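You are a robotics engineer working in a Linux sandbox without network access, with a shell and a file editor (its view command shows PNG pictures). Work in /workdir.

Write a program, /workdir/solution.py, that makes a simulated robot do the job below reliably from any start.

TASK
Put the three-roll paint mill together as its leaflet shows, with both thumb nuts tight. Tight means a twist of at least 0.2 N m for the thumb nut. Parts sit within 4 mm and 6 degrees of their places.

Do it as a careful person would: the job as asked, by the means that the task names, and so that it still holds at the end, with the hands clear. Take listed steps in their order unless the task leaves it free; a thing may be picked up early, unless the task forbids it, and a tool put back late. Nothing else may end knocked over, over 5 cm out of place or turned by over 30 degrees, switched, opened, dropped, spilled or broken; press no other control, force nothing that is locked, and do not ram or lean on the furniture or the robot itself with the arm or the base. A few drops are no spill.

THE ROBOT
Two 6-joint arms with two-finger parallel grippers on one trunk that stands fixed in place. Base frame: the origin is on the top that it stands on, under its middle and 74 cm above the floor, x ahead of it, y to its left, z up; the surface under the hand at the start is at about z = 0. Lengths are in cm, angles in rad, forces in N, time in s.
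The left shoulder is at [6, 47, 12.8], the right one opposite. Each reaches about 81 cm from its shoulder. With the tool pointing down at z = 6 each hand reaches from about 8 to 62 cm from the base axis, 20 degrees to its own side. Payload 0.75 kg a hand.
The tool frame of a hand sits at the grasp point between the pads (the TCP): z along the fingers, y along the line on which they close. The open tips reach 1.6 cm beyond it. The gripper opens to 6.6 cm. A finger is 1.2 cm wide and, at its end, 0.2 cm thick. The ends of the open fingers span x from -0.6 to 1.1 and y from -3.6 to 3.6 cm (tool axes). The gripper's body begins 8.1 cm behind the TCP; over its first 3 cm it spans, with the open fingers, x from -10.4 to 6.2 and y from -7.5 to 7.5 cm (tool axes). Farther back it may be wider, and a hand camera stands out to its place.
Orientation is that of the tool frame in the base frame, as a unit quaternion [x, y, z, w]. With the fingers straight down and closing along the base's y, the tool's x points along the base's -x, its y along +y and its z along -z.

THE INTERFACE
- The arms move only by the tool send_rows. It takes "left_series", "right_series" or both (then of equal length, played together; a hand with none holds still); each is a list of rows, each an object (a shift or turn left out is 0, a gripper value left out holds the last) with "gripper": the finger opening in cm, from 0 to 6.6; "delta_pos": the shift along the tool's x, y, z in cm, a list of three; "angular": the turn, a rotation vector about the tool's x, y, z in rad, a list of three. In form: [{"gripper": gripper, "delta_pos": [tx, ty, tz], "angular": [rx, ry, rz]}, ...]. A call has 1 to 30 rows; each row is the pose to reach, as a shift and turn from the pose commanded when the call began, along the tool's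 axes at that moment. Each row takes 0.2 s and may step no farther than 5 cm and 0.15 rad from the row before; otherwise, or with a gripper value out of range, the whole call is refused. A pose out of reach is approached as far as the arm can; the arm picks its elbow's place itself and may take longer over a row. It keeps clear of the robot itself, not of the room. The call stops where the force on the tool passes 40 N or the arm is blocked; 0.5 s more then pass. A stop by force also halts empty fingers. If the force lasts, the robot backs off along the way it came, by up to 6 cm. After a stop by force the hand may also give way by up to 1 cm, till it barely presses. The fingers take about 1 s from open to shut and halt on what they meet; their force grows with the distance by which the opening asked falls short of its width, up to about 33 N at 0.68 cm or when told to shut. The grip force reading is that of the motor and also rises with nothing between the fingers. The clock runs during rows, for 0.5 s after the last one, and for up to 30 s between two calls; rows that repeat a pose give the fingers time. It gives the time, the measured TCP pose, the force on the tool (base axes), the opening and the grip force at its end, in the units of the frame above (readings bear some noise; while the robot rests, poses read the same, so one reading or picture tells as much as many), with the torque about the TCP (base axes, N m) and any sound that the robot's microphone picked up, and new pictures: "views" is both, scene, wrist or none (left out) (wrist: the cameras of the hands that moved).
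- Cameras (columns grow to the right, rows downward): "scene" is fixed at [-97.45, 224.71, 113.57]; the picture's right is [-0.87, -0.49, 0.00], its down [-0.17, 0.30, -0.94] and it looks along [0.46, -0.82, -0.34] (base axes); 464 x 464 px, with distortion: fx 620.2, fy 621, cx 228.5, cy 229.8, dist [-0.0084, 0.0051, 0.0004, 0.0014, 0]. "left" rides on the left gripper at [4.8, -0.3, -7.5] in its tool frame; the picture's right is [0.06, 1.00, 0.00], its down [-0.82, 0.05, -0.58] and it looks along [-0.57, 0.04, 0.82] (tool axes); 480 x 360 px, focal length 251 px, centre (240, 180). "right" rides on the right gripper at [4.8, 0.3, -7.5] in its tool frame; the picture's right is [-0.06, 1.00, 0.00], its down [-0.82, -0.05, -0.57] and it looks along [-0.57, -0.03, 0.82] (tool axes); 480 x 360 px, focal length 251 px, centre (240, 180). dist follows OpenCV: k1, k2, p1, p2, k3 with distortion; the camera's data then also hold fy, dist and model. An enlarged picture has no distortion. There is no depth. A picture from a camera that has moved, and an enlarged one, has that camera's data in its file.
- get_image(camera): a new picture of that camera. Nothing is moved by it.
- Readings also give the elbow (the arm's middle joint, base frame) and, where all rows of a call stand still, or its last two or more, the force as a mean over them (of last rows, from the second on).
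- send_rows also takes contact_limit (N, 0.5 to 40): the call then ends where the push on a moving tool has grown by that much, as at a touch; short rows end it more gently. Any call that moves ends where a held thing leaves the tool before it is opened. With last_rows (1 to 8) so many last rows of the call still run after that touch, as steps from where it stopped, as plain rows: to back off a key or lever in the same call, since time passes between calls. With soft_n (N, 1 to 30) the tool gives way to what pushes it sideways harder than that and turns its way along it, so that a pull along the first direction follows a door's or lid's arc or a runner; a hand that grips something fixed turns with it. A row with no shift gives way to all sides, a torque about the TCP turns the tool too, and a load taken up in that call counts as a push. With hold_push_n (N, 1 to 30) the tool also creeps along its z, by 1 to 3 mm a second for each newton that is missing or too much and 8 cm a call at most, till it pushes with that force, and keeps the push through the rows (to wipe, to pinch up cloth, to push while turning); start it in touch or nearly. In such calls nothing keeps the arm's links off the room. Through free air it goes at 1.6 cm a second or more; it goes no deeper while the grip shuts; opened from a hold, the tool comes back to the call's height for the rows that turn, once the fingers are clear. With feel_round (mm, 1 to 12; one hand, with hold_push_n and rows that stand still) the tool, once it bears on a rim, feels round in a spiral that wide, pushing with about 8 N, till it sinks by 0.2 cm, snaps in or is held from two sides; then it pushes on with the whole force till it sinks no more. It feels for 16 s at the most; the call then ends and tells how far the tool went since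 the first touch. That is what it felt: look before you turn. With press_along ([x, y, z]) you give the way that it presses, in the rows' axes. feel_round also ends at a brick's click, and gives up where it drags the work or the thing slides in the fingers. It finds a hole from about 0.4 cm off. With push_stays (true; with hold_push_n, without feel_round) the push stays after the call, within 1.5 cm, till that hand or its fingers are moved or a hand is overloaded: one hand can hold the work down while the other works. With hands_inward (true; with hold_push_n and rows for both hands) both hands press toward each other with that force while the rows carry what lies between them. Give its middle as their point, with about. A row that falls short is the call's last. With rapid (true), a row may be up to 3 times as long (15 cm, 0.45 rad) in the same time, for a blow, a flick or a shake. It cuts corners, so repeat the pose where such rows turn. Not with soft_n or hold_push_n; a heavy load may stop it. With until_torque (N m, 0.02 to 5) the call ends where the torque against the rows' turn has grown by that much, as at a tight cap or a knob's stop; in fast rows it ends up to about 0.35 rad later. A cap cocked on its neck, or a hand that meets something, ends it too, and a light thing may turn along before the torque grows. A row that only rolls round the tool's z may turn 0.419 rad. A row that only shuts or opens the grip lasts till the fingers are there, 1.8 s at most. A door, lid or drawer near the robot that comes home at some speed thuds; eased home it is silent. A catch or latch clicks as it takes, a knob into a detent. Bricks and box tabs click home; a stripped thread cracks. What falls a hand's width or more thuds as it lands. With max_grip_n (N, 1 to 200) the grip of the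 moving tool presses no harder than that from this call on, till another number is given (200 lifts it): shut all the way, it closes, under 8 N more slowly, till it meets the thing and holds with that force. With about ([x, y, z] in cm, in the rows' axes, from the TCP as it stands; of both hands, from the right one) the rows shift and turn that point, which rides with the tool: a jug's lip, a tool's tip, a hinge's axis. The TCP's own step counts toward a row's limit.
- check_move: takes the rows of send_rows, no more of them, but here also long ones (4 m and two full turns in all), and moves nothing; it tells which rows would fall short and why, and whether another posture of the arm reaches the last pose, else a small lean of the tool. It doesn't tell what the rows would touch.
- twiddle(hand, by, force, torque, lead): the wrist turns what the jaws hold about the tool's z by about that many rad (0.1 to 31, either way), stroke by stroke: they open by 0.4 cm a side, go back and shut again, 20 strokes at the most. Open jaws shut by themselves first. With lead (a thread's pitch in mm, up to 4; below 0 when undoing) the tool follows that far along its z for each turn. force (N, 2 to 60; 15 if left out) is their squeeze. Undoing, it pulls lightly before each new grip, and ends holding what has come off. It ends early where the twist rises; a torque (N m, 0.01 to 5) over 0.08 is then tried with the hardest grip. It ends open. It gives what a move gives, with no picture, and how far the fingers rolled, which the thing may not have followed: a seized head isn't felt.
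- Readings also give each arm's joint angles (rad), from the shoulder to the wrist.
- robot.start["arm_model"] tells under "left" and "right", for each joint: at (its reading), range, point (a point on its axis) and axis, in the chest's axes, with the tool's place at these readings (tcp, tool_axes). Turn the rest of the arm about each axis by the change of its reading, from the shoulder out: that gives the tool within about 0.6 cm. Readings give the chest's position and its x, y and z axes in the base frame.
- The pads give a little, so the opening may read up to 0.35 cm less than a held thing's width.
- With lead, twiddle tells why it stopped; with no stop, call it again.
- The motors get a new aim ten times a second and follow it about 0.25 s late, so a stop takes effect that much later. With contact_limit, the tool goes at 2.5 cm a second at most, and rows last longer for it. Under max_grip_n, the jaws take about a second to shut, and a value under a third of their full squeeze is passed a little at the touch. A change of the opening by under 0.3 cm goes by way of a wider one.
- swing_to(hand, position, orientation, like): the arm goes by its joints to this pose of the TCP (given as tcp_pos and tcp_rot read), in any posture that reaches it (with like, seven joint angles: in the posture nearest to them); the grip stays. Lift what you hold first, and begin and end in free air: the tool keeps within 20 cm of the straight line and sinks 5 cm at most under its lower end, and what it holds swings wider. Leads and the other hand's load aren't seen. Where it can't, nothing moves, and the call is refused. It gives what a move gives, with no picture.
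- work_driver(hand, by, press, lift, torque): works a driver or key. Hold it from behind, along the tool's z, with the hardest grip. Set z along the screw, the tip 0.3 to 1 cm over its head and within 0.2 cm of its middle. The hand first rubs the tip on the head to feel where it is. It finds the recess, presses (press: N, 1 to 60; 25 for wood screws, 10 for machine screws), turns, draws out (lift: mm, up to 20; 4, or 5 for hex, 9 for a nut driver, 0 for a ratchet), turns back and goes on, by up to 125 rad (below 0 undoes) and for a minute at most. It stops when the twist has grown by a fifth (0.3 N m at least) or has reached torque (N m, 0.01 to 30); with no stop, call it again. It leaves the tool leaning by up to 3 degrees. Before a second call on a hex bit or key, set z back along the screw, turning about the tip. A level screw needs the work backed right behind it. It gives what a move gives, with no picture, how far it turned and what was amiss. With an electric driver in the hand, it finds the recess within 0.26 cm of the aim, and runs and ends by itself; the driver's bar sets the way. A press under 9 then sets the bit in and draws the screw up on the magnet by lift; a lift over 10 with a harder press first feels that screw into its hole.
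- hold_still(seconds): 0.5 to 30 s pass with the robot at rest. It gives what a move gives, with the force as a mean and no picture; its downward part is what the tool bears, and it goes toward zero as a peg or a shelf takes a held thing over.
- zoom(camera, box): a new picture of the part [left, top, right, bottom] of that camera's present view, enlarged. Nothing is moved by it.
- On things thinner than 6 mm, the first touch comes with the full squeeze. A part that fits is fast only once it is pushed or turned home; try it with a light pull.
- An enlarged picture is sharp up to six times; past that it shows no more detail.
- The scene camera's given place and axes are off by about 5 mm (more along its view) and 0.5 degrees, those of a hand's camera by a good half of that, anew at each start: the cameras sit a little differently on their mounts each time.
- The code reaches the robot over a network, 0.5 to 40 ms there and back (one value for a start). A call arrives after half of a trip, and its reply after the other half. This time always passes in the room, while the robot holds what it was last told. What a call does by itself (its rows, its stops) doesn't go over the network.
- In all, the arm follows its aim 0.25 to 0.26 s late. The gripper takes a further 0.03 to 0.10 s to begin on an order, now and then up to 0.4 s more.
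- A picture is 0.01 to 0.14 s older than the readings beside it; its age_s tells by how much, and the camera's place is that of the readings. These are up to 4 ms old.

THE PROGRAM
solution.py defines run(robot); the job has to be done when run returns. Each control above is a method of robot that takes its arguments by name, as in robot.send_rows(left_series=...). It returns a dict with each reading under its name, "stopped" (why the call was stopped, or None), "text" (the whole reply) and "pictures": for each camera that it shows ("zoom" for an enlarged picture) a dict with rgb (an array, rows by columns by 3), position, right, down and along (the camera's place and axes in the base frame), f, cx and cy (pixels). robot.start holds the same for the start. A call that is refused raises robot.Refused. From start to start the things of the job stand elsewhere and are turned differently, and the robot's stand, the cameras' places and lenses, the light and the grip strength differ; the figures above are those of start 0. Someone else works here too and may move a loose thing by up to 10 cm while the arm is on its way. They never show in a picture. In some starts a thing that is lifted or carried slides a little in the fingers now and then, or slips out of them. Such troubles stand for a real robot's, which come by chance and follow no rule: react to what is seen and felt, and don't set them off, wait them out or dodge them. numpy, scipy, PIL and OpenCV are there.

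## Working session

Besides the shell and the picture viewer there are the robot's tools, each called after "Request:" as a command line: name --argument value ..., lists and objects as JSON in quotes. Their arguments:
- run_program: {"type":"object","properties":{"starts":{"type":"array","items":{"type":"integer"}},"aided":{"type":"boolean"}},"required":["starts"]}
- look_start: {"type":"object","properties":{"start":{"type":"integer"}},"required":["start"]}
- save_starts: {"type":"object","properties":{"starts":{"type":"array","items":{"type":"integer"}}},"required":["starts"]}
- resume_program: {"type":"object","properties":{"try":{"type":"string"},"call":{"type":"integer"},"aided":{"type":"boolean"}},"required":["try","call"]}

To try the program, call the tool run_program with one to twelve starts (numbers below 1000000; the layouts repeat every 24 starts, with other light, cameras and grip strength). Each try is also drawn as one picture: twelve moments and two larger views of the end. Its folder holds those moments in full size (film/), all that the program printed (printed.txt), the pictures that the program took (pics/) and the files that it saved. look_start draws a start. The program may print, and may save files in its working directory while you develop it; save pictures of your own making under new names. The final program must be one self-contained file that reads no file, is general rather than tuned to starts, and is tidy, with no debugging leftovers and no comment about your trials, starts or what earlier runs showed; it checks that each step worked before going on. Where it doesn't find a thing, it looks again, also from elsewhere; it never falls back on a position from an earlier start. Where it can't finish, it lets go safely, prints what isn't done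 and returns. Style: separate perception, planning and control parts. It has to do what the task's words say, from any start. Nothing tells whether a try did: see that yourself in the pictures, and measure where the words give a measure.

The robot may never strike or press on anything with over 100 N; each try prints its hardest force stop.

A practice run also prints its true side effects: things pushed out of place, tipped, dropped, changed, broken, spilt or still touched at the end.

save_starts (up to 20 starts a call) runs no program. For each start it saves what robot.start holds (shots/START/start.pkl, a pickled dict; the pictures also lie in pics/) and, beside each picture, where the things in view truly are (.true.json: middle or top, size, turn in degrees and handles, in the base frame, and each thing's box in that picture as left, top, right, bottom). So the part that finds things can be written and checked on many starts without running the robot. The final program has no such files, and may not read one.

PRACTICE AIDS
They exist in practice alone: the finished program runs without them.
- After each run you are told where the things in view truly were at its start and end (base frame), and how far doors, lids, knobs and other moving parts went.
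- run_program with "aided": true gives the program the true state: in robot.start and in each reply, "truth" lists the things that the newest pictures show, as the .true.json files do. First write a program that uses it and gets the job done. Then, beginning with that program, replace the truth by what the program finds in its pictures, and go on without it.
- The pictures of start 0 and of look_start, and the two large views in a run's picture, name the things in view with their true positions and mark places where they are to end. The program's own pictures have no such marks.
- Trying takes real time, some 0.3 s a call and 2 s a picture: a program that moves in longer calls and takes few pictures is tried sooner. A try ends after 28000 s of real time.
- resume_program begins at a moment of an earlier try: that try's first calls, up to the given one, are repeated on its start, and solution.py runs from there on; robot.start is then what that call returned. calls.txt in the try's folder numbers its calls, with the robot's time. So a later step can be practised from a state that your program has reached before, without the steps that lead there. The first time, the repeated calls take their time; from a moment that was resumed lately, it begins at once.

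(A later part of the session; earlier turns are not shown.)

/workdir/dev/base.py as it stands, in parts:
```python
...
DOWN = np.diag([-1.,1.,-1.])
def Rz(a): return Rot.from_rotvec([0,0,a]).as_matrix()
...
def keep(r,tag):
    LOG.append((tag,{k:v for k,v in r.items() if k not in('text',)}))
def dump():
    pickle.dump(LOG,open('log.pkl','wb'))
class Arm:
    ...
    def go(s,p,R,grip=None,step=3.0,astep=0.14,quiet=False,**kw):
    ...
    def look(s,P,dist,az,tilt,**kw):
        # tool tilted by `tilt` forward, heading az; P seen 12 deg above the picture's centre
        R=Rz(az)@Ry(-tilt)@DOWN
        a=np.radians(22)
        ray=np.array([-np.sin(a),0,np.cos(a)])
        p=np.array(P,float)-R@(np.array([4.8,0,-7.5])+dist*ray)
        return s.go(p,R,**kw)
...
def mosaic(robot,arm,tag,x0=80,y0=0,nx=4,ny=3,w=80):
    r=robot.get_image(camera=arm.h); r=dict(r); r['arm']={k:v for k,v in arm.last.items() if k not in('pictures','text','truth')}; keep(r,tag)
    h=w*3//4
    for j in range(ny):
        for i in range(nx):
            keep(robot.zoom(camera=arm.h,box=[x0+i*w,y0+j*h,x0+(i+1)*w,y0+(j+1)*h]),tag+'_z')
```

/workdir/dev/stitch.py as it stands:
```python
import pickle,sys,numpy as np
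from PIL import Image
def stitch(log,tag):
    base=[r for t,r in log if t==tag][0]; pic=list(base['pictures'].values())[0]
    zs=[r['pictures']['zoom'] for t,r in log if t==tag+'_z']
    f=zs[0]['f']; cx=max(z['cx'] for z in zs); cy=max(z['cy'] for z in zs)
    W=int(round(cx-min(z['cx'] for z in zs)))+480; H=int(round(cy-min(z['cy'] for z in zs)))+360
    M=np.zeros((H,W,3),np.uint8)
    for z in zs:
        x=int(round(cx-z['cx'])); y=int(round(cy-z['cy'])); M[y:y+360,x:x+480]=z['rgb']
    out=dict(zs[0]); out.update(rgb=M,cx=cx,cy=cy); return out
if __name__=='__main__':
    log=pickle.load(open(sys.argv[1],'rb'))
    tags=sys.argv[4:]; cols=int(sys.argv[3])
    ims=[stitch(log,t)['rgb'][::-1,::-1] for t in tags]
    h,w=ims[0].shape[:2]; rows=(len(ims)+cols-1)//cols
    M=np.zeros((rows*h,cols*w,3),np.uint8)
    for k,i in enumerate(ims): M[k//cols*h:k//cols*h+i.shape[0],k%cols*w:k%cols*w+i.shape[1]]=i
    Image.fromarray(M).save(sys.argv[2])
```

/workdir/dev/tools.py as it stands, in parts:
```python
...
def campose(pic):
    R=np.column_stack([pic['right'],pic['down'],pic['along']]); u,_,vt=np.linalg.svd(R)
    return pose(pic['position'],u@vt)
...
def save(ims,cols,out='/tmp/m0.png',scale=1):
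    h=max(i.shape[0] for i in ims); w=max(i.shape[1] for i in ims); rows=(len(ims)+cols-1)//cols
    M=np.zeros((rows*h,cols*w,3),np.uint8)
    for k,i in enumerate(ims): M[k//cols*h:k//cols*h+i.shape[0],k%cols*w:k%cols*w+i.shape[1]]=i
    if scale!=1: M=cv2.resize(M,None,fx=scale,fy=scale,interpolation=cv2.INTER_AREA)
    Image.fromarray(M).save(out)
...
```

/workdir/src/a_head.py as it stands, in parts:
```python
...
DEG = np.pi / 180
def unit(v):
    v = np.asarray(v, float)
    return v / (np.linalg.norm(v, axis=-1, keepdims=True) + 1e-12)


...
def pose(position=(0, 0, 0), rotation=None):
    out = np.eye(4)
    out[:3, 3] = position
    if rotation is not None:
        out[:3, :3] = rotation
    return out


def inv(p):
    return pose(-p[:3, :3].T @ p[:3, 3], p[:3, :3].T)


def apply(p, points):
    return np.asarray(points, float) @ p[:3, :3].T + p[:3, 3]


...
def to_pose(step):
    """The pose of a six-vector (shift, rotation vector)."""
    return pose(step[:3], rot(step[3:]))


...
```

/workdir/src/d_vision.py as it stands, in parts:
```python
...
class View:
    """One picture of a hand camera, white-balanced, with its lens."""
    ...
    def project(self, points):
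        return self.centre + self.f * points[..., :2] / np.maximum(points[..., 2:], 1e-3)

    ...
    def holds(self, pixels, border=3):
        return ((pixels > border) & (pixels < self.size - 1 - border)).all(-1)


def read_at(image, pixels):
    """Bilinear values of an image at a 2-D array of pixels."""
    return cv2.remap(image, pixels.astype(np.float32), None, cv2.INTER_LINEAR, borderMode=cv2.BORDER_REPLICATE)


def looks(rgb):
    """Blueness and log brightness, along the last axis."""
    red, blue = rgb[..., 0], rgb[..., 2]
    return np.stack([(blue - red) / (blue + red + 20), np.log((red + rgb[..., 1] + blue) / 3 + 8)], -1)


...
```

View /workdir/start0/pics/000_scene.png

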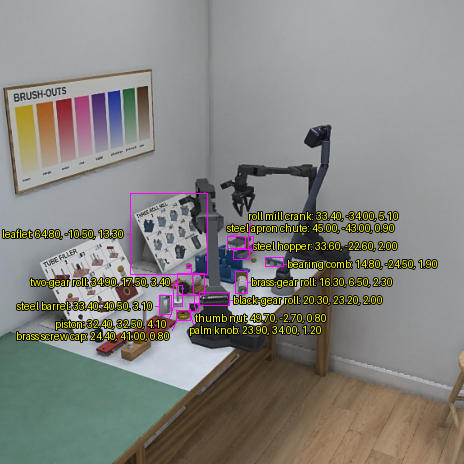

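```bash
cd /workdir && cat dev/cal_kin1.py; cat dev/cal_parts.py; cat dev/e1.py; ls runs/006_start0 runs/007_start0; python3 -c "
import json
d=json.load(open('shots/0/pics/000_scene.true.json'))
print(json.dumps(d)[:2500])"; ls shots/0/pics
```

```text
for f in ('src/a_head.py',): exec(open('/workdir/'+f).read())
import pickle,sys
from scipy.optimize import least_squares
D=pickle.load(open('dev/kin0.pkl','rb'))
np.set_printoptions(suppress=True,linewidth=200)
def fk(q,side,sh,full=False):
    s=np.array([side,1,1,side,1,side])*q
    R0=rot(Z*s[0]); R1=R0@rot(Y*s[1]); e=sh+R1@np.array([5.955,0,30.0]); R2=R1@rot(Y*s[2]); w=e+R2@(30.0*Z)
    R3=R2@rot(Z*s[3]); R4=R3@rot(Y*s[4]); R5=R4@rot(Z*s[5]); T=pose(w+R5@(19.97*Z),R5)
    if full: return T,[sh,sh,e,w,w,w],[side*Z,R0[:,1],R1[:,1],side*R2[:,2],R3[:,1],side*R4[:,2]]
    return T
def torques(q,side,sh):
    T,pts,ax=fk(q,side,sh,True)
    ms=[(0.8,sh+0.6*(pts[2]-sh),1),(0.7,(pts[2]+pts[3])/2,2),(0.9,apply(T,[HX,0,-11.5]),5)]
    return np.array([sum(m*np.cross(c-pts[j],-Z)@ax[j]*0.0981 for m,c,k in ms if k>=j) for j in range(6)])
HX=-0.5
for st in (0,8):
  for hand,side in (('right',1),('left',-1)):
    S=[v for (s,t),v in D.items() if s==st and t.startswith(hand)]
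    m=S[0]['model']; sh=np.array(S[0]['chest'][0])+np.array(S[0]['chest'][1]).T@np.array(m['point'][1])
    Q=[np.delete(v['q'],2) for v in S]
    e=np.array([to_step(inv(fk(q,side,sh))@v['tcp']) for q,v in zip(Q,S)]); print(st,hand,'fk-vs-read',np.abs(e).max(0).round(3))
    M=pose(); ms=np.mean([to_step(inv(inv(S[0]['tcp'])@S[0]['C'])@inv(v['tcp'])@v['C']) for v in S],0); M=inv(S[0]['tcp'])@S[0]['C']@to_pose(ms)
    TQ=[torques(q,side,sh) for q in Q]
    for name,sc,sb in (('offsets',1e-6,1e-6),('+compl',0.02,1e-6),('+backlash',0.02,0.01)):
        def res(x,show=False):
            r=[]
            for q,t,v in zip(Q,TQ,S):
                dq=x[:6]+x[6:12]*t+x[21:27]*np.tanh(t/0.03)
                C=fk(q+dq,side,sh)@M@to_pose(x[12:18]); W=pose([33+x[18],-4+x[19],0],rot(Z*x[20]))
                d=to_step(W@inv(v['place'])@inv(C)); d=to_step(inv(C)@W@inv(v['place']))
                r.append(np.r_[d[:3]/0.05,d[3:]/(0.15*DEG)])
            if show: return np.array(r)
            return np.r_[np.ravel(r),x[:6]/0.03,x[6:12]/sc,x[12:15]/0.3,x[15:18]/0.006,x[18:20]/2,x[20]/0.01,x[21:27]/sb]
        x=least_squares(res,np.zeros(27)).x; r=res(x,True)
        print(' ',name,'rms mm',(r[:,:3].std()*0.5).round(2),'deg',(r[:,3:].std()*0.15).round(2),'off',np.degrees(x[:6]).round(2),'c',np.degrees(x[6:12]).round(2),'b',np.degrees(x[21:27]).round(2),'cam',x[12:15].round(2),np.degrees(x[15:18]).round(2),'W',x[18:20].round(2),np.degrees(x[20]).round(2))
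for f in ('src/a_head.py','src/b_solids.py','src/d_vision.py','dev/shapes0.py','dev/tools.py'): exec(open('/workdir/'+f).read())
log=pickle.load(open('runs/006_start0/log.pkl','rb'))
def mk(shape,W,tags,others=lambda p:[]):
    shots=[]
    for tag in tags:
        pic=stitch(log,tag); C=campose(pic); g=inv(C)@W; cov=carry(spread(0.4,3),inv(g))+spread(0.05,0.5)
        small=dict(pic); small['rgb']=cv2.resize(pic['rgb'],None,fx=0.25,fy=0.25,interpolation=cv2.INTER_AREA)
        for k in('f','cx','cy'): small[k]=pic[k]/4
        v=View(small); e=Edges(shape,g,v,others(g)); sh,sc=e.slide(30)
        c=v.project(apply(g,shape.centre)); a,b=unit(v.rays(c)),unit(v.rays(c+sh))
        st=pose(rotation=rot(np.cross(a,b)))@g
        f=fit_shape(shape,g,cov,[v],others(st),start=st,reaches=(5,3)); views=tiles(log,tag)
        f=fit_shape(shape,g,cov,views,others(f.place),start=f.place,reaches=(12,8))
        print(tag,sh,round(sc,2),round(f.score,2),end='; ')
        shots.append(dict(views=views,place=f.place,guess=g,cov=cov,big=View(pic),others=others(f.place)))
    print(); return shots
def W(c,yaw,off): return pose(c,rot(Z*np.radians(yaw+90)))@pose(off)
ims=[]
def do(make,P,fixed,w,tags,show,reaches=(14,8,5),**kw):
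    P=jitter(P); shots=mk(make(P),w,tags,**kw)
    for r in reaches:
        P=calibrate(make,P,[k for k in P if k not in fixed],shots,reach=r,iters=2) if r==reaches[-1] else quiet(make,P,fixed,shots,r)
    for k in show: ims.append(draw(shots[k]['big'],[(make(P),shots[k]['place'])],shots[k]['others']))
    return P,shots
def quiet(make,P,fixed,shots,r):
    import io,contextlib
    with contextlib.redirect_stdout(io.StringIO()): return calibrate(make,P,[k for k in P if k not in fixed],shots,reach=r,iters=2)
which=sys.argv[1]
if which=='a':
    do(comb_shape,COMB0,['hl','z1'],W([46.4,-25.5,0],-5,[0,0,0]),['comb0','comb1','comb2'],[1,2])
    do(hopper_shape,dict(HOPPER0,e0=1.1,e1=1.4,hl=4.4),['el','t','h'],W([33.6,-22.6,0],-108,[0,0,0]),['hop0','hop1','hop2'],[0,1])
    do(chute_shape,CHUTE0,['pl','zp'],W([45,-43,0],86,[3.1,0,0]),['chute0','chute1','chute2','chute3'],[0,3])
else:
    do(lambda P:roll_shape(P,('big',BLACK),('small',BRASS)),ROLL0,['r','se'],W([34.9,17.5,3.4],-90,[0,0,0]),['two0','two1','two2'],[0])
    do(lambda P:roll_shape(P,('small',BLACK),None),ROLL0,['r','big'],W([20.3,23.2,2.0],-116,[0,-0.55,0]),['blk0','blk1'],[0])
    P,sh=do(crank_shape,CRANK0,['r'],pose([33.4,-31.6,7.25]),['crank0','crank1','crank2','crank3'],[0,2],others=lambda g:[(post_shape(POST0),g@pose([0,0,-7.25]))])
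    do(post_shape,POST0,['y0'],pose([33.4,-31.6,0]),['crank0','crank1','crank2','crank3'],[0,3],others=lambda g:[(crank_shape(P),g@pose([0,0,7.25]))])
save(ims,3,scale=0.6)
def fk(q,side=1):
    s=np.array([side,1,1,side,1,side])*q
    R1=Rz(s[0])@Ry(s[1]); e=np.array([6,-47*side,12.8])+R1@np.array([5.955,0,30.0]); R2=R1@Ry(s[2]); w=e+R2@np.array([0,0,30.])
    R5=R2@Rz(s[3])@Ry(s[4])@Rz(s[5]); return w+R5@np.array([0,0,19.97]),R5
def run(robot):
    L=Arm(robot,'left'); R=Arm(robot,'right'); out=[]
    L.go([30,35,26],DOWN,quiet=True)
    R.go([33,-6,18],Rz(1.57)@DOWN,quiet=True)
    q=lambda r:np.delete(np.array(r['right_joint angles']),2)
    qc=q(R.last)
    def step(dq,n=1,tag='',**kw):
        nonlocal qc
        p0,R0=fk(qc); rows=[]
        for i in range(1,n+1):
            p1,R1=fk(qc+dq*i/n); rows.append({'delta_pos':list(R0.T@(p1-p0)),'angular':list(Rot.from_matrix(R0.T@R1).as_rotvec())})
        r=robot.send_rows(right_series=rows,**kw); qc=qc+dq
        out.append((tag,r['time'],qc.copy(),q(r),r['right_tcp_pos'],r['right_tcp_rot'],r['right_wrist_force'],r['right_wrist_torque'],r['stopped']))
    for sg,n in ((1,12),(-1,24),(1,24)):
        for i in range(n): step(np.ones(6)*0.003*sg,tag='st')
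    for i in range(3):
        step(np.zeros(6),n=10,tag='hold')
    for n in (2,4,10):
        for sg in (-1,1): step(np.ones(6)*0.05*sg,n=n,tag=f'big{n}')
    for a in (0.03,0.02,0.015):
        for sg in (-1,1): step(np.ones(6)*a*sg,n=2,tag=f'rev{a}')
    pickle.dump(out,open('log.pkl','wb'))
runs/006_start0:
calls.txt
film
film.png
log.pkl
pics
printed.txt
solution.py

runs/007_start0:
calls.txt
film
film.png
log.pkl
pics
printed.txt
solution.py
{"time_s": 0.0, "things": [{"name": "two-gear roll", "centre": [34.9, 17.5, 3.4], "size": [15.4, 5.3, 5.3], "yaw": -90.0, "tilt": 0, "foot_top_z": [0.8, 6.0], "box": [177, 273, 204, 295]}, {"name": "brass-gear roll", "centre": [16.3, 6.5, 2.3], "size": [14.3, 5.3, 5.3], "yaw": -59.0, "tilt": 8, "foot_top_z": [-1.1, 5.6], "box": [235, 271, 247, 293]}, {"name": "black-gear roll", "centre": [20.3, 23.2, 2.0], "size": [14.3, 4.0, 4.0], "yaw": -116.0, "tilt": 0, "foot_top_z": [0.0, 4.0], "box": [199, 292, 229, 305]}, {"name": "bearing comb", "centre": [14.8, -24.5, 1.9], "size": [1.6, 11.2, 3.8], "yaw": -96.0, "tilt": 0, "foot_top_z": [0.0, 3.8], "box": [265, 257, 283, 266]}, {"name": "bearing comb", "centre": [46.4, -25.5, 1.9], "size": [1.6, 11.2, 3.8], "yaw": -5.0, "tilt": 0, "foot_top_z": [0.0, 3.8]}, {"name": "steel hopper", "centre": [33.6, -22.6, 2.0], "size": [13.0, 4.6, 4.0], "yaw": -108.0, "tilt": 0, "foot_top_z": [0.0, 4.0], "box": [233, 249, 249, 259]}, {"name": "steel apron chute", "centre": [45.0, -43.0, 0.9], "size": [13.2, 7.8, 1.8], "yaw": 86.0, "tilt": 0, "foot_top_z": [0.0, 1.8], "box": [227, 236, 245, 248]}, {"name": "roll mill crank", "centre": [33.4, -34.0, 5.1], "size": [6.4, 2.2, 4.8], "yaw": 90.0, "tilt": 90, "foot_top_z": [1.9, 8.4], "box": [248, 236, 253, 249]}, {"name": "thumb nut", "centre": [49.7, -2.7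, 0.8], "size": [2.6, 2.6, 1.5], "yaw": 137.0, "tilt": 0, "foot_top_z": [0.0, 1.5], "box": [186, 264, 191, 268]}, {"name": "thumb nut", "centre": [25.7, -23.3, 0.8], "size": [2.6, 2.6, 1.5], "yaw": 88.0, "tilt": 0, "foot_top_z": [0.0, 1.5]}, {"name": "piston", "centre": [32.4, 32.5, 4.1], "size": [3.9, 3.9, 8.2], "yaw": -90.0, "tilt": 0, "foot_top_z": [0.0, 8.2], "box": [173, 285, 182, 306]}, {"name": "palm knob", "centre": [23.9, 34.0, 1.2], "size": [3.6, 3.6, 2.4], "yaw": 90.0, "tilt": 0, "foot_top_z": [0.0, 2.5], "box": [189, 303, 198, 311]}, {"name": "steel barrel", "centre": [33.4, 40.5, 3.1], "size": [4.6, 4.6, 6.2], "yaw": -90.0, "tilt": 0, "foot_top_z": [0.0, 6.2], "box": [159, 295, 171, 314]}, {"name": "leaflet", "centre": [64.8, -10.5, 13.3], "size": [42.0, 19.3, 26.5], "yaw": -90.0, "tilt": 0, "foot_top_z": [0.0, 26.5], "box": [130, 193, 207, 274]}, {"name": "brass screw cap", "centre": [24.4, 41.0, 0.8], "size": [5.6, 5.6, 1.5], "yaw": 90.0, "tilt": 0, "foot_top_z": [0.0, 1.5], "box": [176, 310, 190, 320]}]}
000_left.json
000_left.png
000_left.true.json
000_right.json
000_right.png
000_right.true.json
000_scene.json
000_scene.png
000_scene.true.json
```

```bash
cd /workdir && cat > /tmp/v1.py <<'E'
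for f in ('src/a_head.py','src/b_solids.py','src/d_vision.py','dev/shapes0.py','dev/tools.py'): exec(open('/workdir/'+f).read())
log=pickle.load(open('runs/007_start0/log.pkl','rb'))
print([t for t,r in log])
ims=[]
for t,r in log:
    if t in('right12','right_g4.0','right_g1.6','right_g0.0'):
        print(t,list(r['pictures']),r.get('right_grip_width'))
        ims.append(list(r['pictures'].values())[0]['rgb'][::-1,::-1])
save(ims,2)
E
python3 /tmp/v1.py
```

```text
['start', 'right0', 'right0_z', 'right1', 'right1_z', 'right2', 'right2_z', 'right3', 'right3_z', 'right4', 'right4_z', 'right5', 'right5_z', 'right6', 'right6_z', 'right7', 'right7_z', 'right8', 'right8_z', 'right9', 'right9_z', 'right10', 'right10_z', 'right11', 'right11_z', 'right12', 'right12_z', 'right13', 'right13_z', 'right_g4.0', 'right_g4.0_z', 'right_g1.6', 'right_g1.6_z', 'right_g0.0', 'right_g0.0_z', 'left0', 'left0_z', 'left1', 'left1_z', 'left2', 'left2_z', 'left3', 'left3_z', 'left4', 'left4_z', 'left5', 'left5_z', 'left6', 'left6_z', 'left7', 'left7_z', 'left8', 'left8_z', 'left9', 'left9_z', 'left10', 'left10_z', 'left11', 'left11_z', 'left12', 'left12_z', 'left13', 'left13_z', 'left_g4.0', 'left_g4.0_z', 'left_g1.6', 'left_g1.6_z', 'left_g0.0', 'left_g0.0_z']
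right12 ['right'] None
right_g4.0 ['right'] None
right_g1.6 ['right'] None
right_g0.0 ['right'] None
```

View /tmp/m0.png

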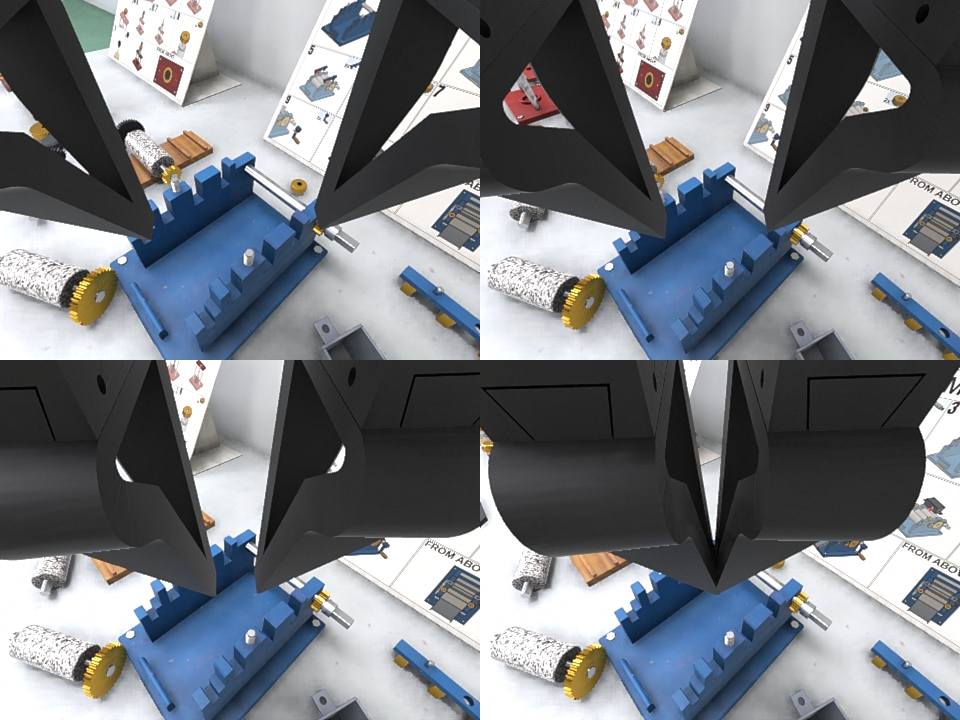

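```bash
cd /workdir && cat > dev/e2.py <<'E'
def run(robot):
    L=Arm(robot,'left'); R=Arm(robot,'right')
    L.go([30,30,30],DOWN,quiet=True)
    L.look([32,-12,30],30,-1.4,1.1)
    for tag,yaw,g in (('a',0.17,6.6),('b',1.74,6.6),('c',1.74,2.0)):
        R.go([32,-12,24],Rz(yaw)@DOWN,grip=g)
        keep(robot.hold_still(seconds=1.0),tag+'_arm')
        mosaic(robot,L,tag,x0=120,y0=0,nx=2,ny=2,w=120)
    dump()
E
cat dev/base.py dev/e2.py > solution.py; cat dev/stitch.py
```

```text
import pickle,sys,numpy as np
from PIL import Image
def stitch(log,tag):
    base=[r for t,r in log if t==tag][0]; pic=list(base['pictures'].values())[0]
    zs=[r['pictures']['zoom'] for t,r in log if t==tag+'_z']
    f=zs[0]['f']; cx=max(z['cx'] for z in zs); cy=max(z['cy'] for z in zs)
    W=int(round(cx-min(z['cx'] for z in zs)))+480; H=int(round(cy-min(z['cy'] for z in zs)))+360
    M=np.zeros((H,W,3),np.uint8)
    for z in zs:
        x=int(round(cx-z['cx'])); y=int(round(cy-z['cy'])); M[y:y+360,x:x+480]=z['rgb']
    out=dict(zs[0]); out.update(rgb=M,cx=cx,cy=cy); return out
if __name__=='__main__':
    log=pickle.load(open(sys.argv[1],'rb'))
    tags=sys.argv[4:]; cols=int(sys.argv[3])
    ims=[stitch(log,t)['rgb'][::-1,::-1] for t in tags]
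    h,w=ims[0].shape[:2]; rows=(len(ims)+cols-1)//cols
    M=np.zeros((rows*h,cols*w,3),np.uint8)
    for k,i in enumerate(ims): M[k//cols*h:k//cols*h+i.shape[0],k%cols*w:k%cols*w+i.shape[1]]=i
    Image.fromarray(M).save(sys.argv[2])
```

Request:
run_program --starts '[0]' --aided true

```text
start 0: the program ran to its end; ended at 15 s after 23 calls; force stops 0; side effects: none; picture: runs/010_start0/film.png
truly, at the start (base frame, cm): two-gear roll middle [34.9, 17.5, 3.4], turned -90.0 degrees; brass-gear roll middle [16.3, 6.5, 2.3], turned -59.0 degrees; black-gear roll middle [20.3, 23.2, 2.0], turned -116.0 degrees; bearing comb middle [14.8, -24.5, 1.9], turned -96.0 degrees; bearing comb middle [46.4, -25.5, 1.9], turned -5.0 degrees; steel hopper middle [33.6, -22.6, 2.0], turned -108.0 degrees; steel apron chute middle [45.0, -43.0, 0.9], turned 86.0 degrees; roll mill crank middle [33.4, -34.0, 5.1], turned 90.0 degrees; thumb nut middle [49.7, -2.7, 0.8], turned 137.0 degrees; thumb nut middle [25.7, -23.3, 0.8], turned 88.0 degrees; piston middle [32.4, 32.5, 4.1], turned -90.0 degrees; palm knob middle [23.9, 34.0, 1.2], turned 90.0 degrees; steel barrel middle [33.4, 40.5, 3.1], turned -90.0 degrees; leaflet middle [64.8, -10.5, 13.3], turned -90.0 degrees; brass screw cap middle [24.4, 41.0, 0.8], turned 90.0 degrees
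truly, at the end (base frame, cm): two-gear roll middle [34.9, 17.5, 3.4], turned -90.0 degrees; brass-gear roll middle [16.3, 6.5, 2.3], turned -59.0 degrees; black-gear roll middle [20.3, 23.2, 2.0], turned -116.0 degrees; bearing comb middle [14.8, -24.5, 1.9], turned -96.0 degrees; steel hopper middle [33.6, -22.6, 2.0], turned -108.0 degrees; steel apron chute middle [45.0, -43.0, 0.9], turned 86.0 degrees; roll mill crank middle [33.4, -34.0, 5.1], turned 90.0 degrees; thumb nut middle [49.7, -2.7, 0.8], turned 137.0 degrees; leaflet middle [64.8, -10.5, 13.3], turned -90.0 degrees; piston middle [32.4, 32.5, 4.1], turned -90.0 degrees; palm knob middle [23.9, 34.0, 1.2], turned 90.0 degrees; steel barrel middle [33.4, 40.5, 3.1], turned -90.0 degrees
left cmd [28.43  8.72 33.48] meas [27.85  8.95 33.65] rot err [ 0.31 -0.19 -0.52] t 5.2
right cmd [ 32. -12.  24.] meas [ 32.13 -12.3   24.07] rot err [-0.13  0.22 -0.79] t 6.4
right cmd [ 32. -12.  24.] meas [ 32.17 -11.82  24.1 ] rot err [ 0.35 -0.3  -0.13] t 10.8
right cmd [ 32. -12.  24.] meas [ 31.96 -11.91  23.75] rot err [-0.32 -0.03  0.53] t 13.6
```

```bash
cd /workdir && python3 dev/stitch.py runs/010_start0/log.pkl /tmp/m0.png 3 a b c && python3 -c "
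from PIL import Image
i=Image.open('/tmp/m0.png'); print(i.size); i.resize((i.width//2,i.height//2)).save('/tmp/m0.png')"
```

```text
(2880, 720)
```

View /tmp/m0.png

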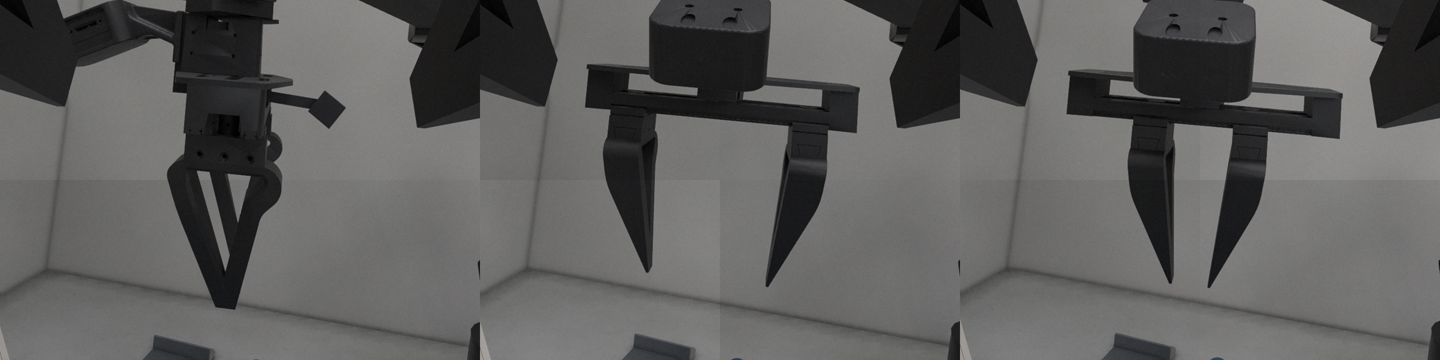

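```bash
cd /workdir && cat > /tmp/v2.py <<'E'
for f in ('src/a_head.py','src/b_solids.py','src/d_vision.py','dev/shapes0.py','dev/tools.py'): exec(open('/workdir/'+f).read())
log=pickle.load(open('runs/010_start0/log.pkl','rb'))
ims=[]
for tag,axis,off in (('a',0,3.6),('b',1,0)):
    pic=stitch(log,tag); r=[r for t,r in log if t==tag+'_arm'][0]
    T=pose(r['right_tcp_pos'],Rotation.from_quat(r['right_tcp_rot']).as_matrix()); C=campose(pic); v=View(pic)
    S=26; us=np.arange(-13,11,1/S); zs=np.arange(-18,5,1/S)
    U,W=np.meshgrid(us,zs); P=np.zeros(U.shape+(3,)); P[...,axis]=U; P[...,1-axis]=off; P[...,2]=W
    print(apply(inv(T)@C,[0,0,0]))
    im=read_at(v.raw,v.project(apply(inv(C)@T,P))); im=(255*(im/255)**0.55).astype(np.uint8)
    for u in range(-12,11,2): cv2.line(im,((u+13)*S,0),((u+13)*S,im.shape[0]),(255,200,0) if u else (255,0,0),1); cv2.putText(im,str(u),((u+13)*S+2,im.shape[0]-5),0,0.4,(0,0,255))
    for z in range(-18,5,2): cv2.line(im,(0,(z+18)*S),(im.shape[1],(z+18)*S),(255,200,0) if z else (255,0,0),1); cv2.putText(im,str(z),(2,(z+18)*S-3),0,0.4,(0,0,255))
    ims.append(im)
save(ims,2)
E
python3 /tmp/v2.py
```

```text
[ 1.34931423 30.41967989 -8.81565803]
[-30.14533654   0.86518276  -8.63244134]
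```

View /tmp/m0.png

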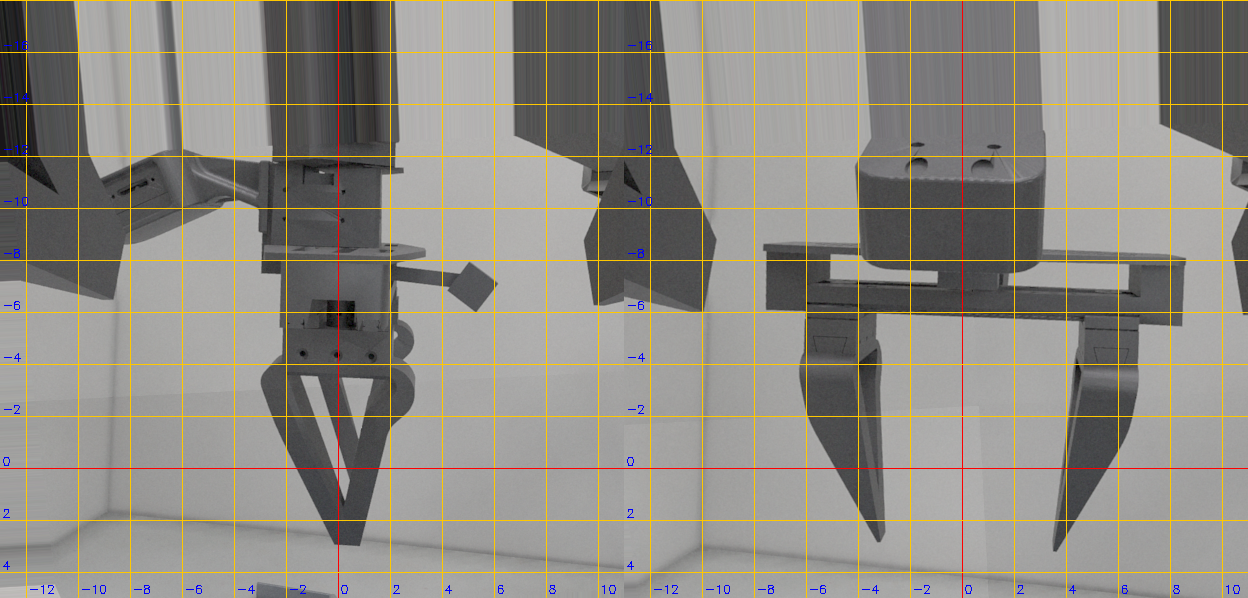

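```bash
cd /workdir && cat > /tmp/v3.py <<'E'
for f in ('src/a_head.py','src/b_solids.py','src/d_vision.py','dev/shapes0.py','dev/tools.py'): exec(open('/workdir/'+f).read())
log=pickle.load(open('runs/007_start0/log.pkl','rb'))
ims=[]
for t,r in log:
    if t in('right13_z','right_g4.0_z','right_g1.6_z','right_g0.0_z'):
        p=r['pictures']['zoom']; print(t,p['f'],p['cx'],p['cy'])
        ims.append((255*(p['rgb'][::-1,::-1]/255)**0.6).astype(np.uint8))
print([ (t,list(r.keys())) for t,r in log if t=='right_g4.0'])
save(ims,2)
E
python3 /tmp/v3.py
```

```text
right13_z 501.4 240.0 360.0
right_g4.0_z 501.4 240.0 360.0
right_g1.6_z 501.4 240.0 360.0
right_g0.0_z 501.4 240.0 360.0
[('right_g4.0', ['stopped', 'taken', 'truth', 'pictures', 'arm'])]
```

View /tmp/m0.png

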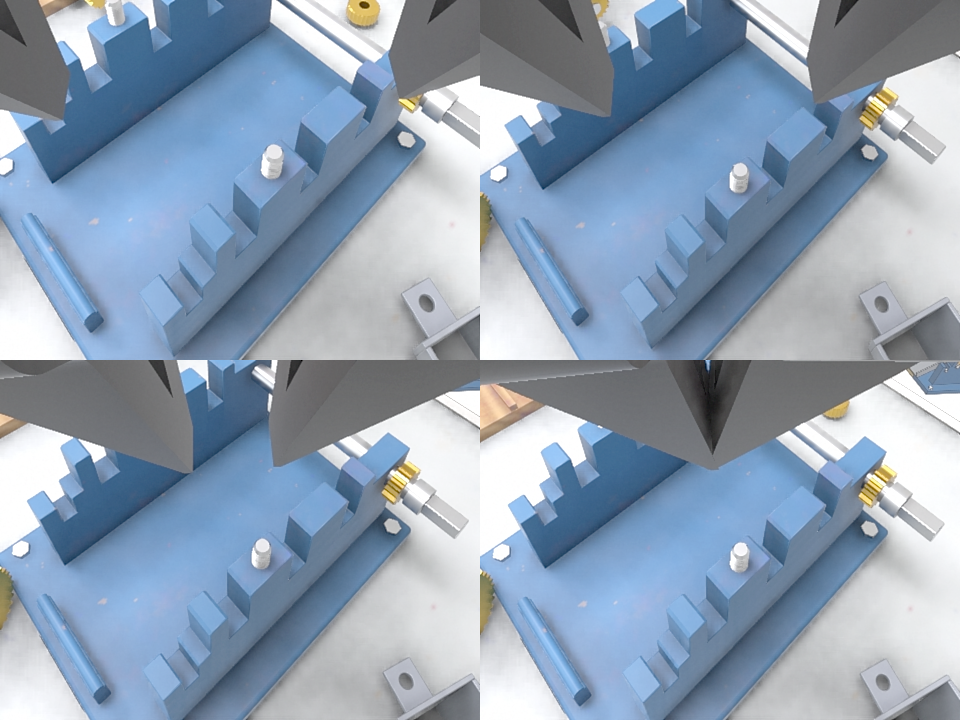

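```bash
cd /workdir && cat > dev/cal_finger.py <<'E'
for f in ('src/a_head.py','src/b_solids.py','src/d_vision.py','dev/shapes0.py','dev/tools.py'): exec(open('/workdir/'+f).read())
from scipy.optimize import least_squares
np.set_printoptions(suppress=True,linewidth=200,precision=3)
sets=[]
for st in (0,8):
  log=pickle.load(open(f'runs/007_start{st}/log.pkl','rb')); d=dict(log); s=d['start']
  for h in('right','left'):
    T=pose(s[h+'_tcp_pos'],Rotation.from_quat(s[h+'_tcp_rot']).as_matrix()); M=inv(T)@campose(s['pictures'][h])
    shots=[]
    for t in (h+'13',h+'_g4.0',h+'_g1.6',h+'_g0.0'):
        g=d[t]['arm'][h+'_grip_width']; p=d[t+'_z']['pictures']['zoom']; v=View(p)
        im=v.rgb; dark=((im.max(2)<85)&(np.abs(v.looks[...,0])<0.15)).astype(np.uint8)
        dark=cv2.morphologyEx(dark,cv2.MORPH_OPEN,np.ones((3,3)))
        n,lab,stt,_=cv2.connectedComponentsWithStats(dark); m=np.isin(lab,[i for i in range(1,n) if stt[i,4]>2500 and stt[i,1]+stt[i,3]>=360]).astype(np.uint8)
        c=np.vstack([c[:,0] for c in cv2.findContours(m,cv2.RETR_EXTERNAL,cv2.CHAIN_APPROX_NONE)[0]]).astype(float)
        c=c[v.holds(c,4)&(c[:,1]<335)][::3]; shots.append((g,v,c))
    print(st,h,[(round(g,2),len(c)) for g,v,c in shots],M[:3,3]); sets.append((M,shots))
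def hull(x,g,sg):
    a0,a1,t,b0,b1,c0,c1,dg=x[:8]
    P=np.array([[a,y,1.6] for a in(a0,a1) for y in(0,t)]+[[b,y,-2.0] for b in(b0,b1) for y in(c0,c1)])
    P[:,1]=sg*(P[:,1]+g/2+dg); return P
def sd(poly,c):
    e=ConvexHull(poly).equations; return (c@e[:,:2].T+e[:,2]).max(1)
x0=np.array([-0.4,0.7,0.2,-1.95,1.9,0.3,2.35,0]+[0]*24)
def res(x):
    r=[]
    for k,(M,shots) in enumerate(sets):
        C=inv(M@to_pose(x[8+6*k:14+6*k]))
        for g,v,c in shots: r.append(np.minimum(*[sd(v.project(apply(C,hull(x,g,sg))),c) for sg in(-1,1)])/2)
        r.append(3*x[8+6*k:11+6*k]/0.25); r.append(3*x[11+6*k:14+6*k]/(0.3*DEG))
    r.append(3*(x[:8]-x0[:8])/[0.2,0.2,0.1,0.2,0.2,0.2,0.2,0.1])
    return np.concatenate(r)
x=least_squares(res,x0,loss='soft_l1').x
print(x[:8]); print(x[8:].reshape(4,6)*[1,1,1,57,57,57]); print(np.median(np.abs(res(x)))*2)
ims=[]
M,shots=sets[0]; C=inv(M@to_pose(x[8:14]))
d=dict(pickle.load(open(f'runs/007_start0/log.pkl','rb')))
for (g,_,c),t in zip(shots,('right13','right_g4.0','right_g1.6','right_g0.0')):
    v=View(d[t]['pictures']['right']); im=(255*(v.raw/255)**0.6).astype(np.uint8)
    for sg in(-1,1):
        P=hull(x,g,sg); cv2.polylines(im,[cv2.convexHull(v.project(apply(C,P)).astype(np.int32))],True,(255,0,0))
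        Q=np.array([[b,sg*(y+g/2),z] for z,bs,ys in((-2,(-1.95,1.9),(0.3,2.35)),(-3.3,(-2.5,2.4),(0.42,3.0)),(-4.7,(-3,2.9),(.55,3.1)),(-5.7,(-2.5,2.4),(.6,3.0))) for b in bs for y in ys])
        cv2.polylines(im,[cv2.convexHull(v.project(apply(C,Q)).astype(np.int32))],True,(0,255,0))
    ims.append(im[::-1,::-1])
save(ims,2)
E
python3 dev/cal_finger.py
```

```text
0 right [(6.59, 102), (4.0, 144), (1.58, 182), (0.0, 125)] [ 4.739  0.307 -7.568]
0 left [(6.59, 99), (4.0, 164), (1.58, 189), (0.0, 147)] [ 4.774 -0.222 -7.549]
8 right [(6.6, 152), (4.0, 207), (1.61, 189), (0.0, 150)] [ 4.781  0.275 -7.528]
8 left [(6.6, 92), (4.0, 136), (1.61, 174), (0.0, 107)] [ 4.821 -0.334 -7.526]
[-0.002  1.02   0.    -1.89   1.36   0.462  2.557 -0.015]
[[-0.179 -0.091  0.07   0.135 -0.103  0.083]
 [-0.002 -0.01   0.476  0.038 -0.175  0.052]
 [-0.019 -0.069  0.456 -0.753 -0.242  0.238]
 [ 0.072 -0.201  0.041  0.085  0.986  0.034]]
1.5676730705767739
```

View /tmp/m0.png

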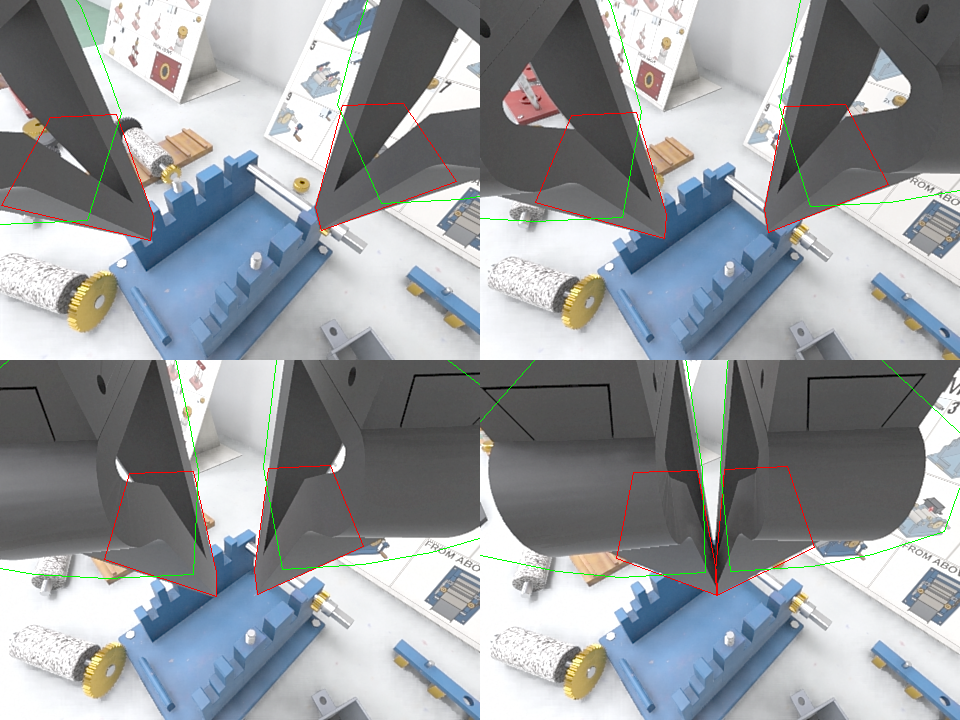

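```bash
cd /workdir && cat > dev/cal_finger.py <<'E'
for f in ('src/a_head.py','src/b_solids.py','src/d_vision.py','dev/shapes0.py','dev/tools.py'): exec(open('/workdir/'+f).read())
from scipy.optimize import least_squares
np.set_printoptions(suppress=True,linewidth=200,precision=3)
sets=[]
for st in (0,8):
  log=pickle.load(open(f'runs/007_start{st}/log.pkl','rb')); d=dict(log); s=d['start']
  for h in('right','left'):
    T=pose(s[h+'_tcp_pos'],Rotation.from_quat(s[h+'_tcp_rot']).as_matrix()); M=inv(T)@campose(s['pictures'][h])
    sets.append((M,[(d[t]['arm'][h+'_grip_width'],View(d[t+'_z']['pictures']['zoom'])) for t in [h+str(i) for i in (9,11,12,13)]+[h+'_g4.0',h+'_g1.6',h+'_g0.0']]))
def lines(x,g,sg):
    a0,a1,t,b0,b1,c0,c1,dg,c2=x[:9]
    L=np.array([[[a1,t,1.6],[b1,c1,-2]],[[a0,0,1.6],[b0,c0,-2]],[[a0,0,1.6],[a1,0,1.6]],[[a1,0,1.6],[b1,c2,-2]]])
    L[...,1]=sg*(L[...,1]+g/2+dg); return L[:3]
x0=np.array([0,1.0,0.2,-1.8,1.6,0.35,2.4,0,0.35]+[0]*24); x=x0.copy()
for reach in (14,7,4):
  obs=[]
  for k,(M,shots) in enumerate(sets):
    C=inv(M@to_pose(x[9+6*k:15+6*k]))
    for g,v in shots:
      for sg in(-1,1):
        for li,l in enumerate(v.project(apply(C,lines(x,g,sg)))):
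            if g<0.5 and li>0: continue
            s=np.linspace(0.1,0.9,8) if li==2 else np.linspace(0.04,0.7,20); p=l[0]+s[:,None]*(l[1]-l[0]); n=unit(l[1]-l[0])[::-1]*[1,-1]
            p=p[v.holds(p,5)]
            if not len(p): continue
            mid=v.project(apply(C,lines(x,g,sg).reshape(-1,3).mean(0)))
            if (mid-l[0])@n>0: n=-n
            t=np.arange(-reach,reach+.1,0.5); c=read_at(v.rgb,p[:,None]+t[:,None]*n); sl=np.linalg.norm(c[:,2:]-c[:,:-2],axis=2)*((c[:,2:]-c[:,:-2]).sum(2)>0)
            i=sl.argmax(1); ok=sl.max(1)>12
            obs.append((k,g,sg,li,v,(p+t[1:-1][i][:,None]*n)[ok]))
  def res(x):
    r=[]; Cs=[inv(M@to_pose(x[9+6*k:15+6*k])) for k,(M,_) in enumerate(sets)]
    for k,g,sg,li,v,c in obs:
        l=v.project(apply(Cs[k],lines(x,g,sg)[li])); r.append((c-l[0])@(unit(l[1]-l[0])[::-1]*[1,-1]))
    n=sum(map(len,r)); r=[np.sign(a)*np.sqrt(np.log1p(a*a)) for a in r]
    for k in range(4): r.append(4*x[9+6*k:12+6*k]/0.25); r.append(4*x[12+6*k:15+6*k]/(0.3*DEG))
    r.append(4*(x[:9]-x0[:9])/[0.2,0.2,0.1,0.2,0.2,0.2,0.2,0.1,1])
    return np.concatenate(r)
  x=least_squares(res,x).x
  print(x[:9],np.median(np.abs(res(x))))
print(x[9:].reshape(4,6)*[1,1,1,57,57,57])
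ims=[]
M,shots=sets[0]; C=inv(M@to_pose(x[9:15]))
for g,v in shots[3:]:
    im=(255*(v.raw/255)**0.6).astype(np.uint8)
    for sg in(-1,1):
        for l in v.project(apply(C,lines(x,g,sg))): cv2.polylines(im,[(l*8).astype(np.int32)],False,(255,0,0),1,cv2.LINE_AA,3)
    ims.append(im[::-1,::-1][:140])
save(ims,2)
E
python3 dev/cal_finger.py
```

```text
[ 0.004  0.992  0.157 -1.611  1.547  0.479  2.221 -0.024  0.35 ] 0.34019090627778714
[-0.011  0.984  0.143 -1.602  1.579  0.485  2.102 -0.026  0.35 ] 0.34811663999253406
[-0.011  0.984  0.143 -1.606  1.583  0.488  2.094 -0.027  0.35 ] 0.4067886745481827
[[-0.191 -0.054 -0.04   0.049 -0.031  0.154]
 [-0.034  0.022  0.394  0.043  0.036  0.052]
 [-0.053  0.045  0.371 -0.058 -0.004 -0.117]
 [ 0.235 -0.19  -0.02  -0.001  0.09  -0.121]]
```

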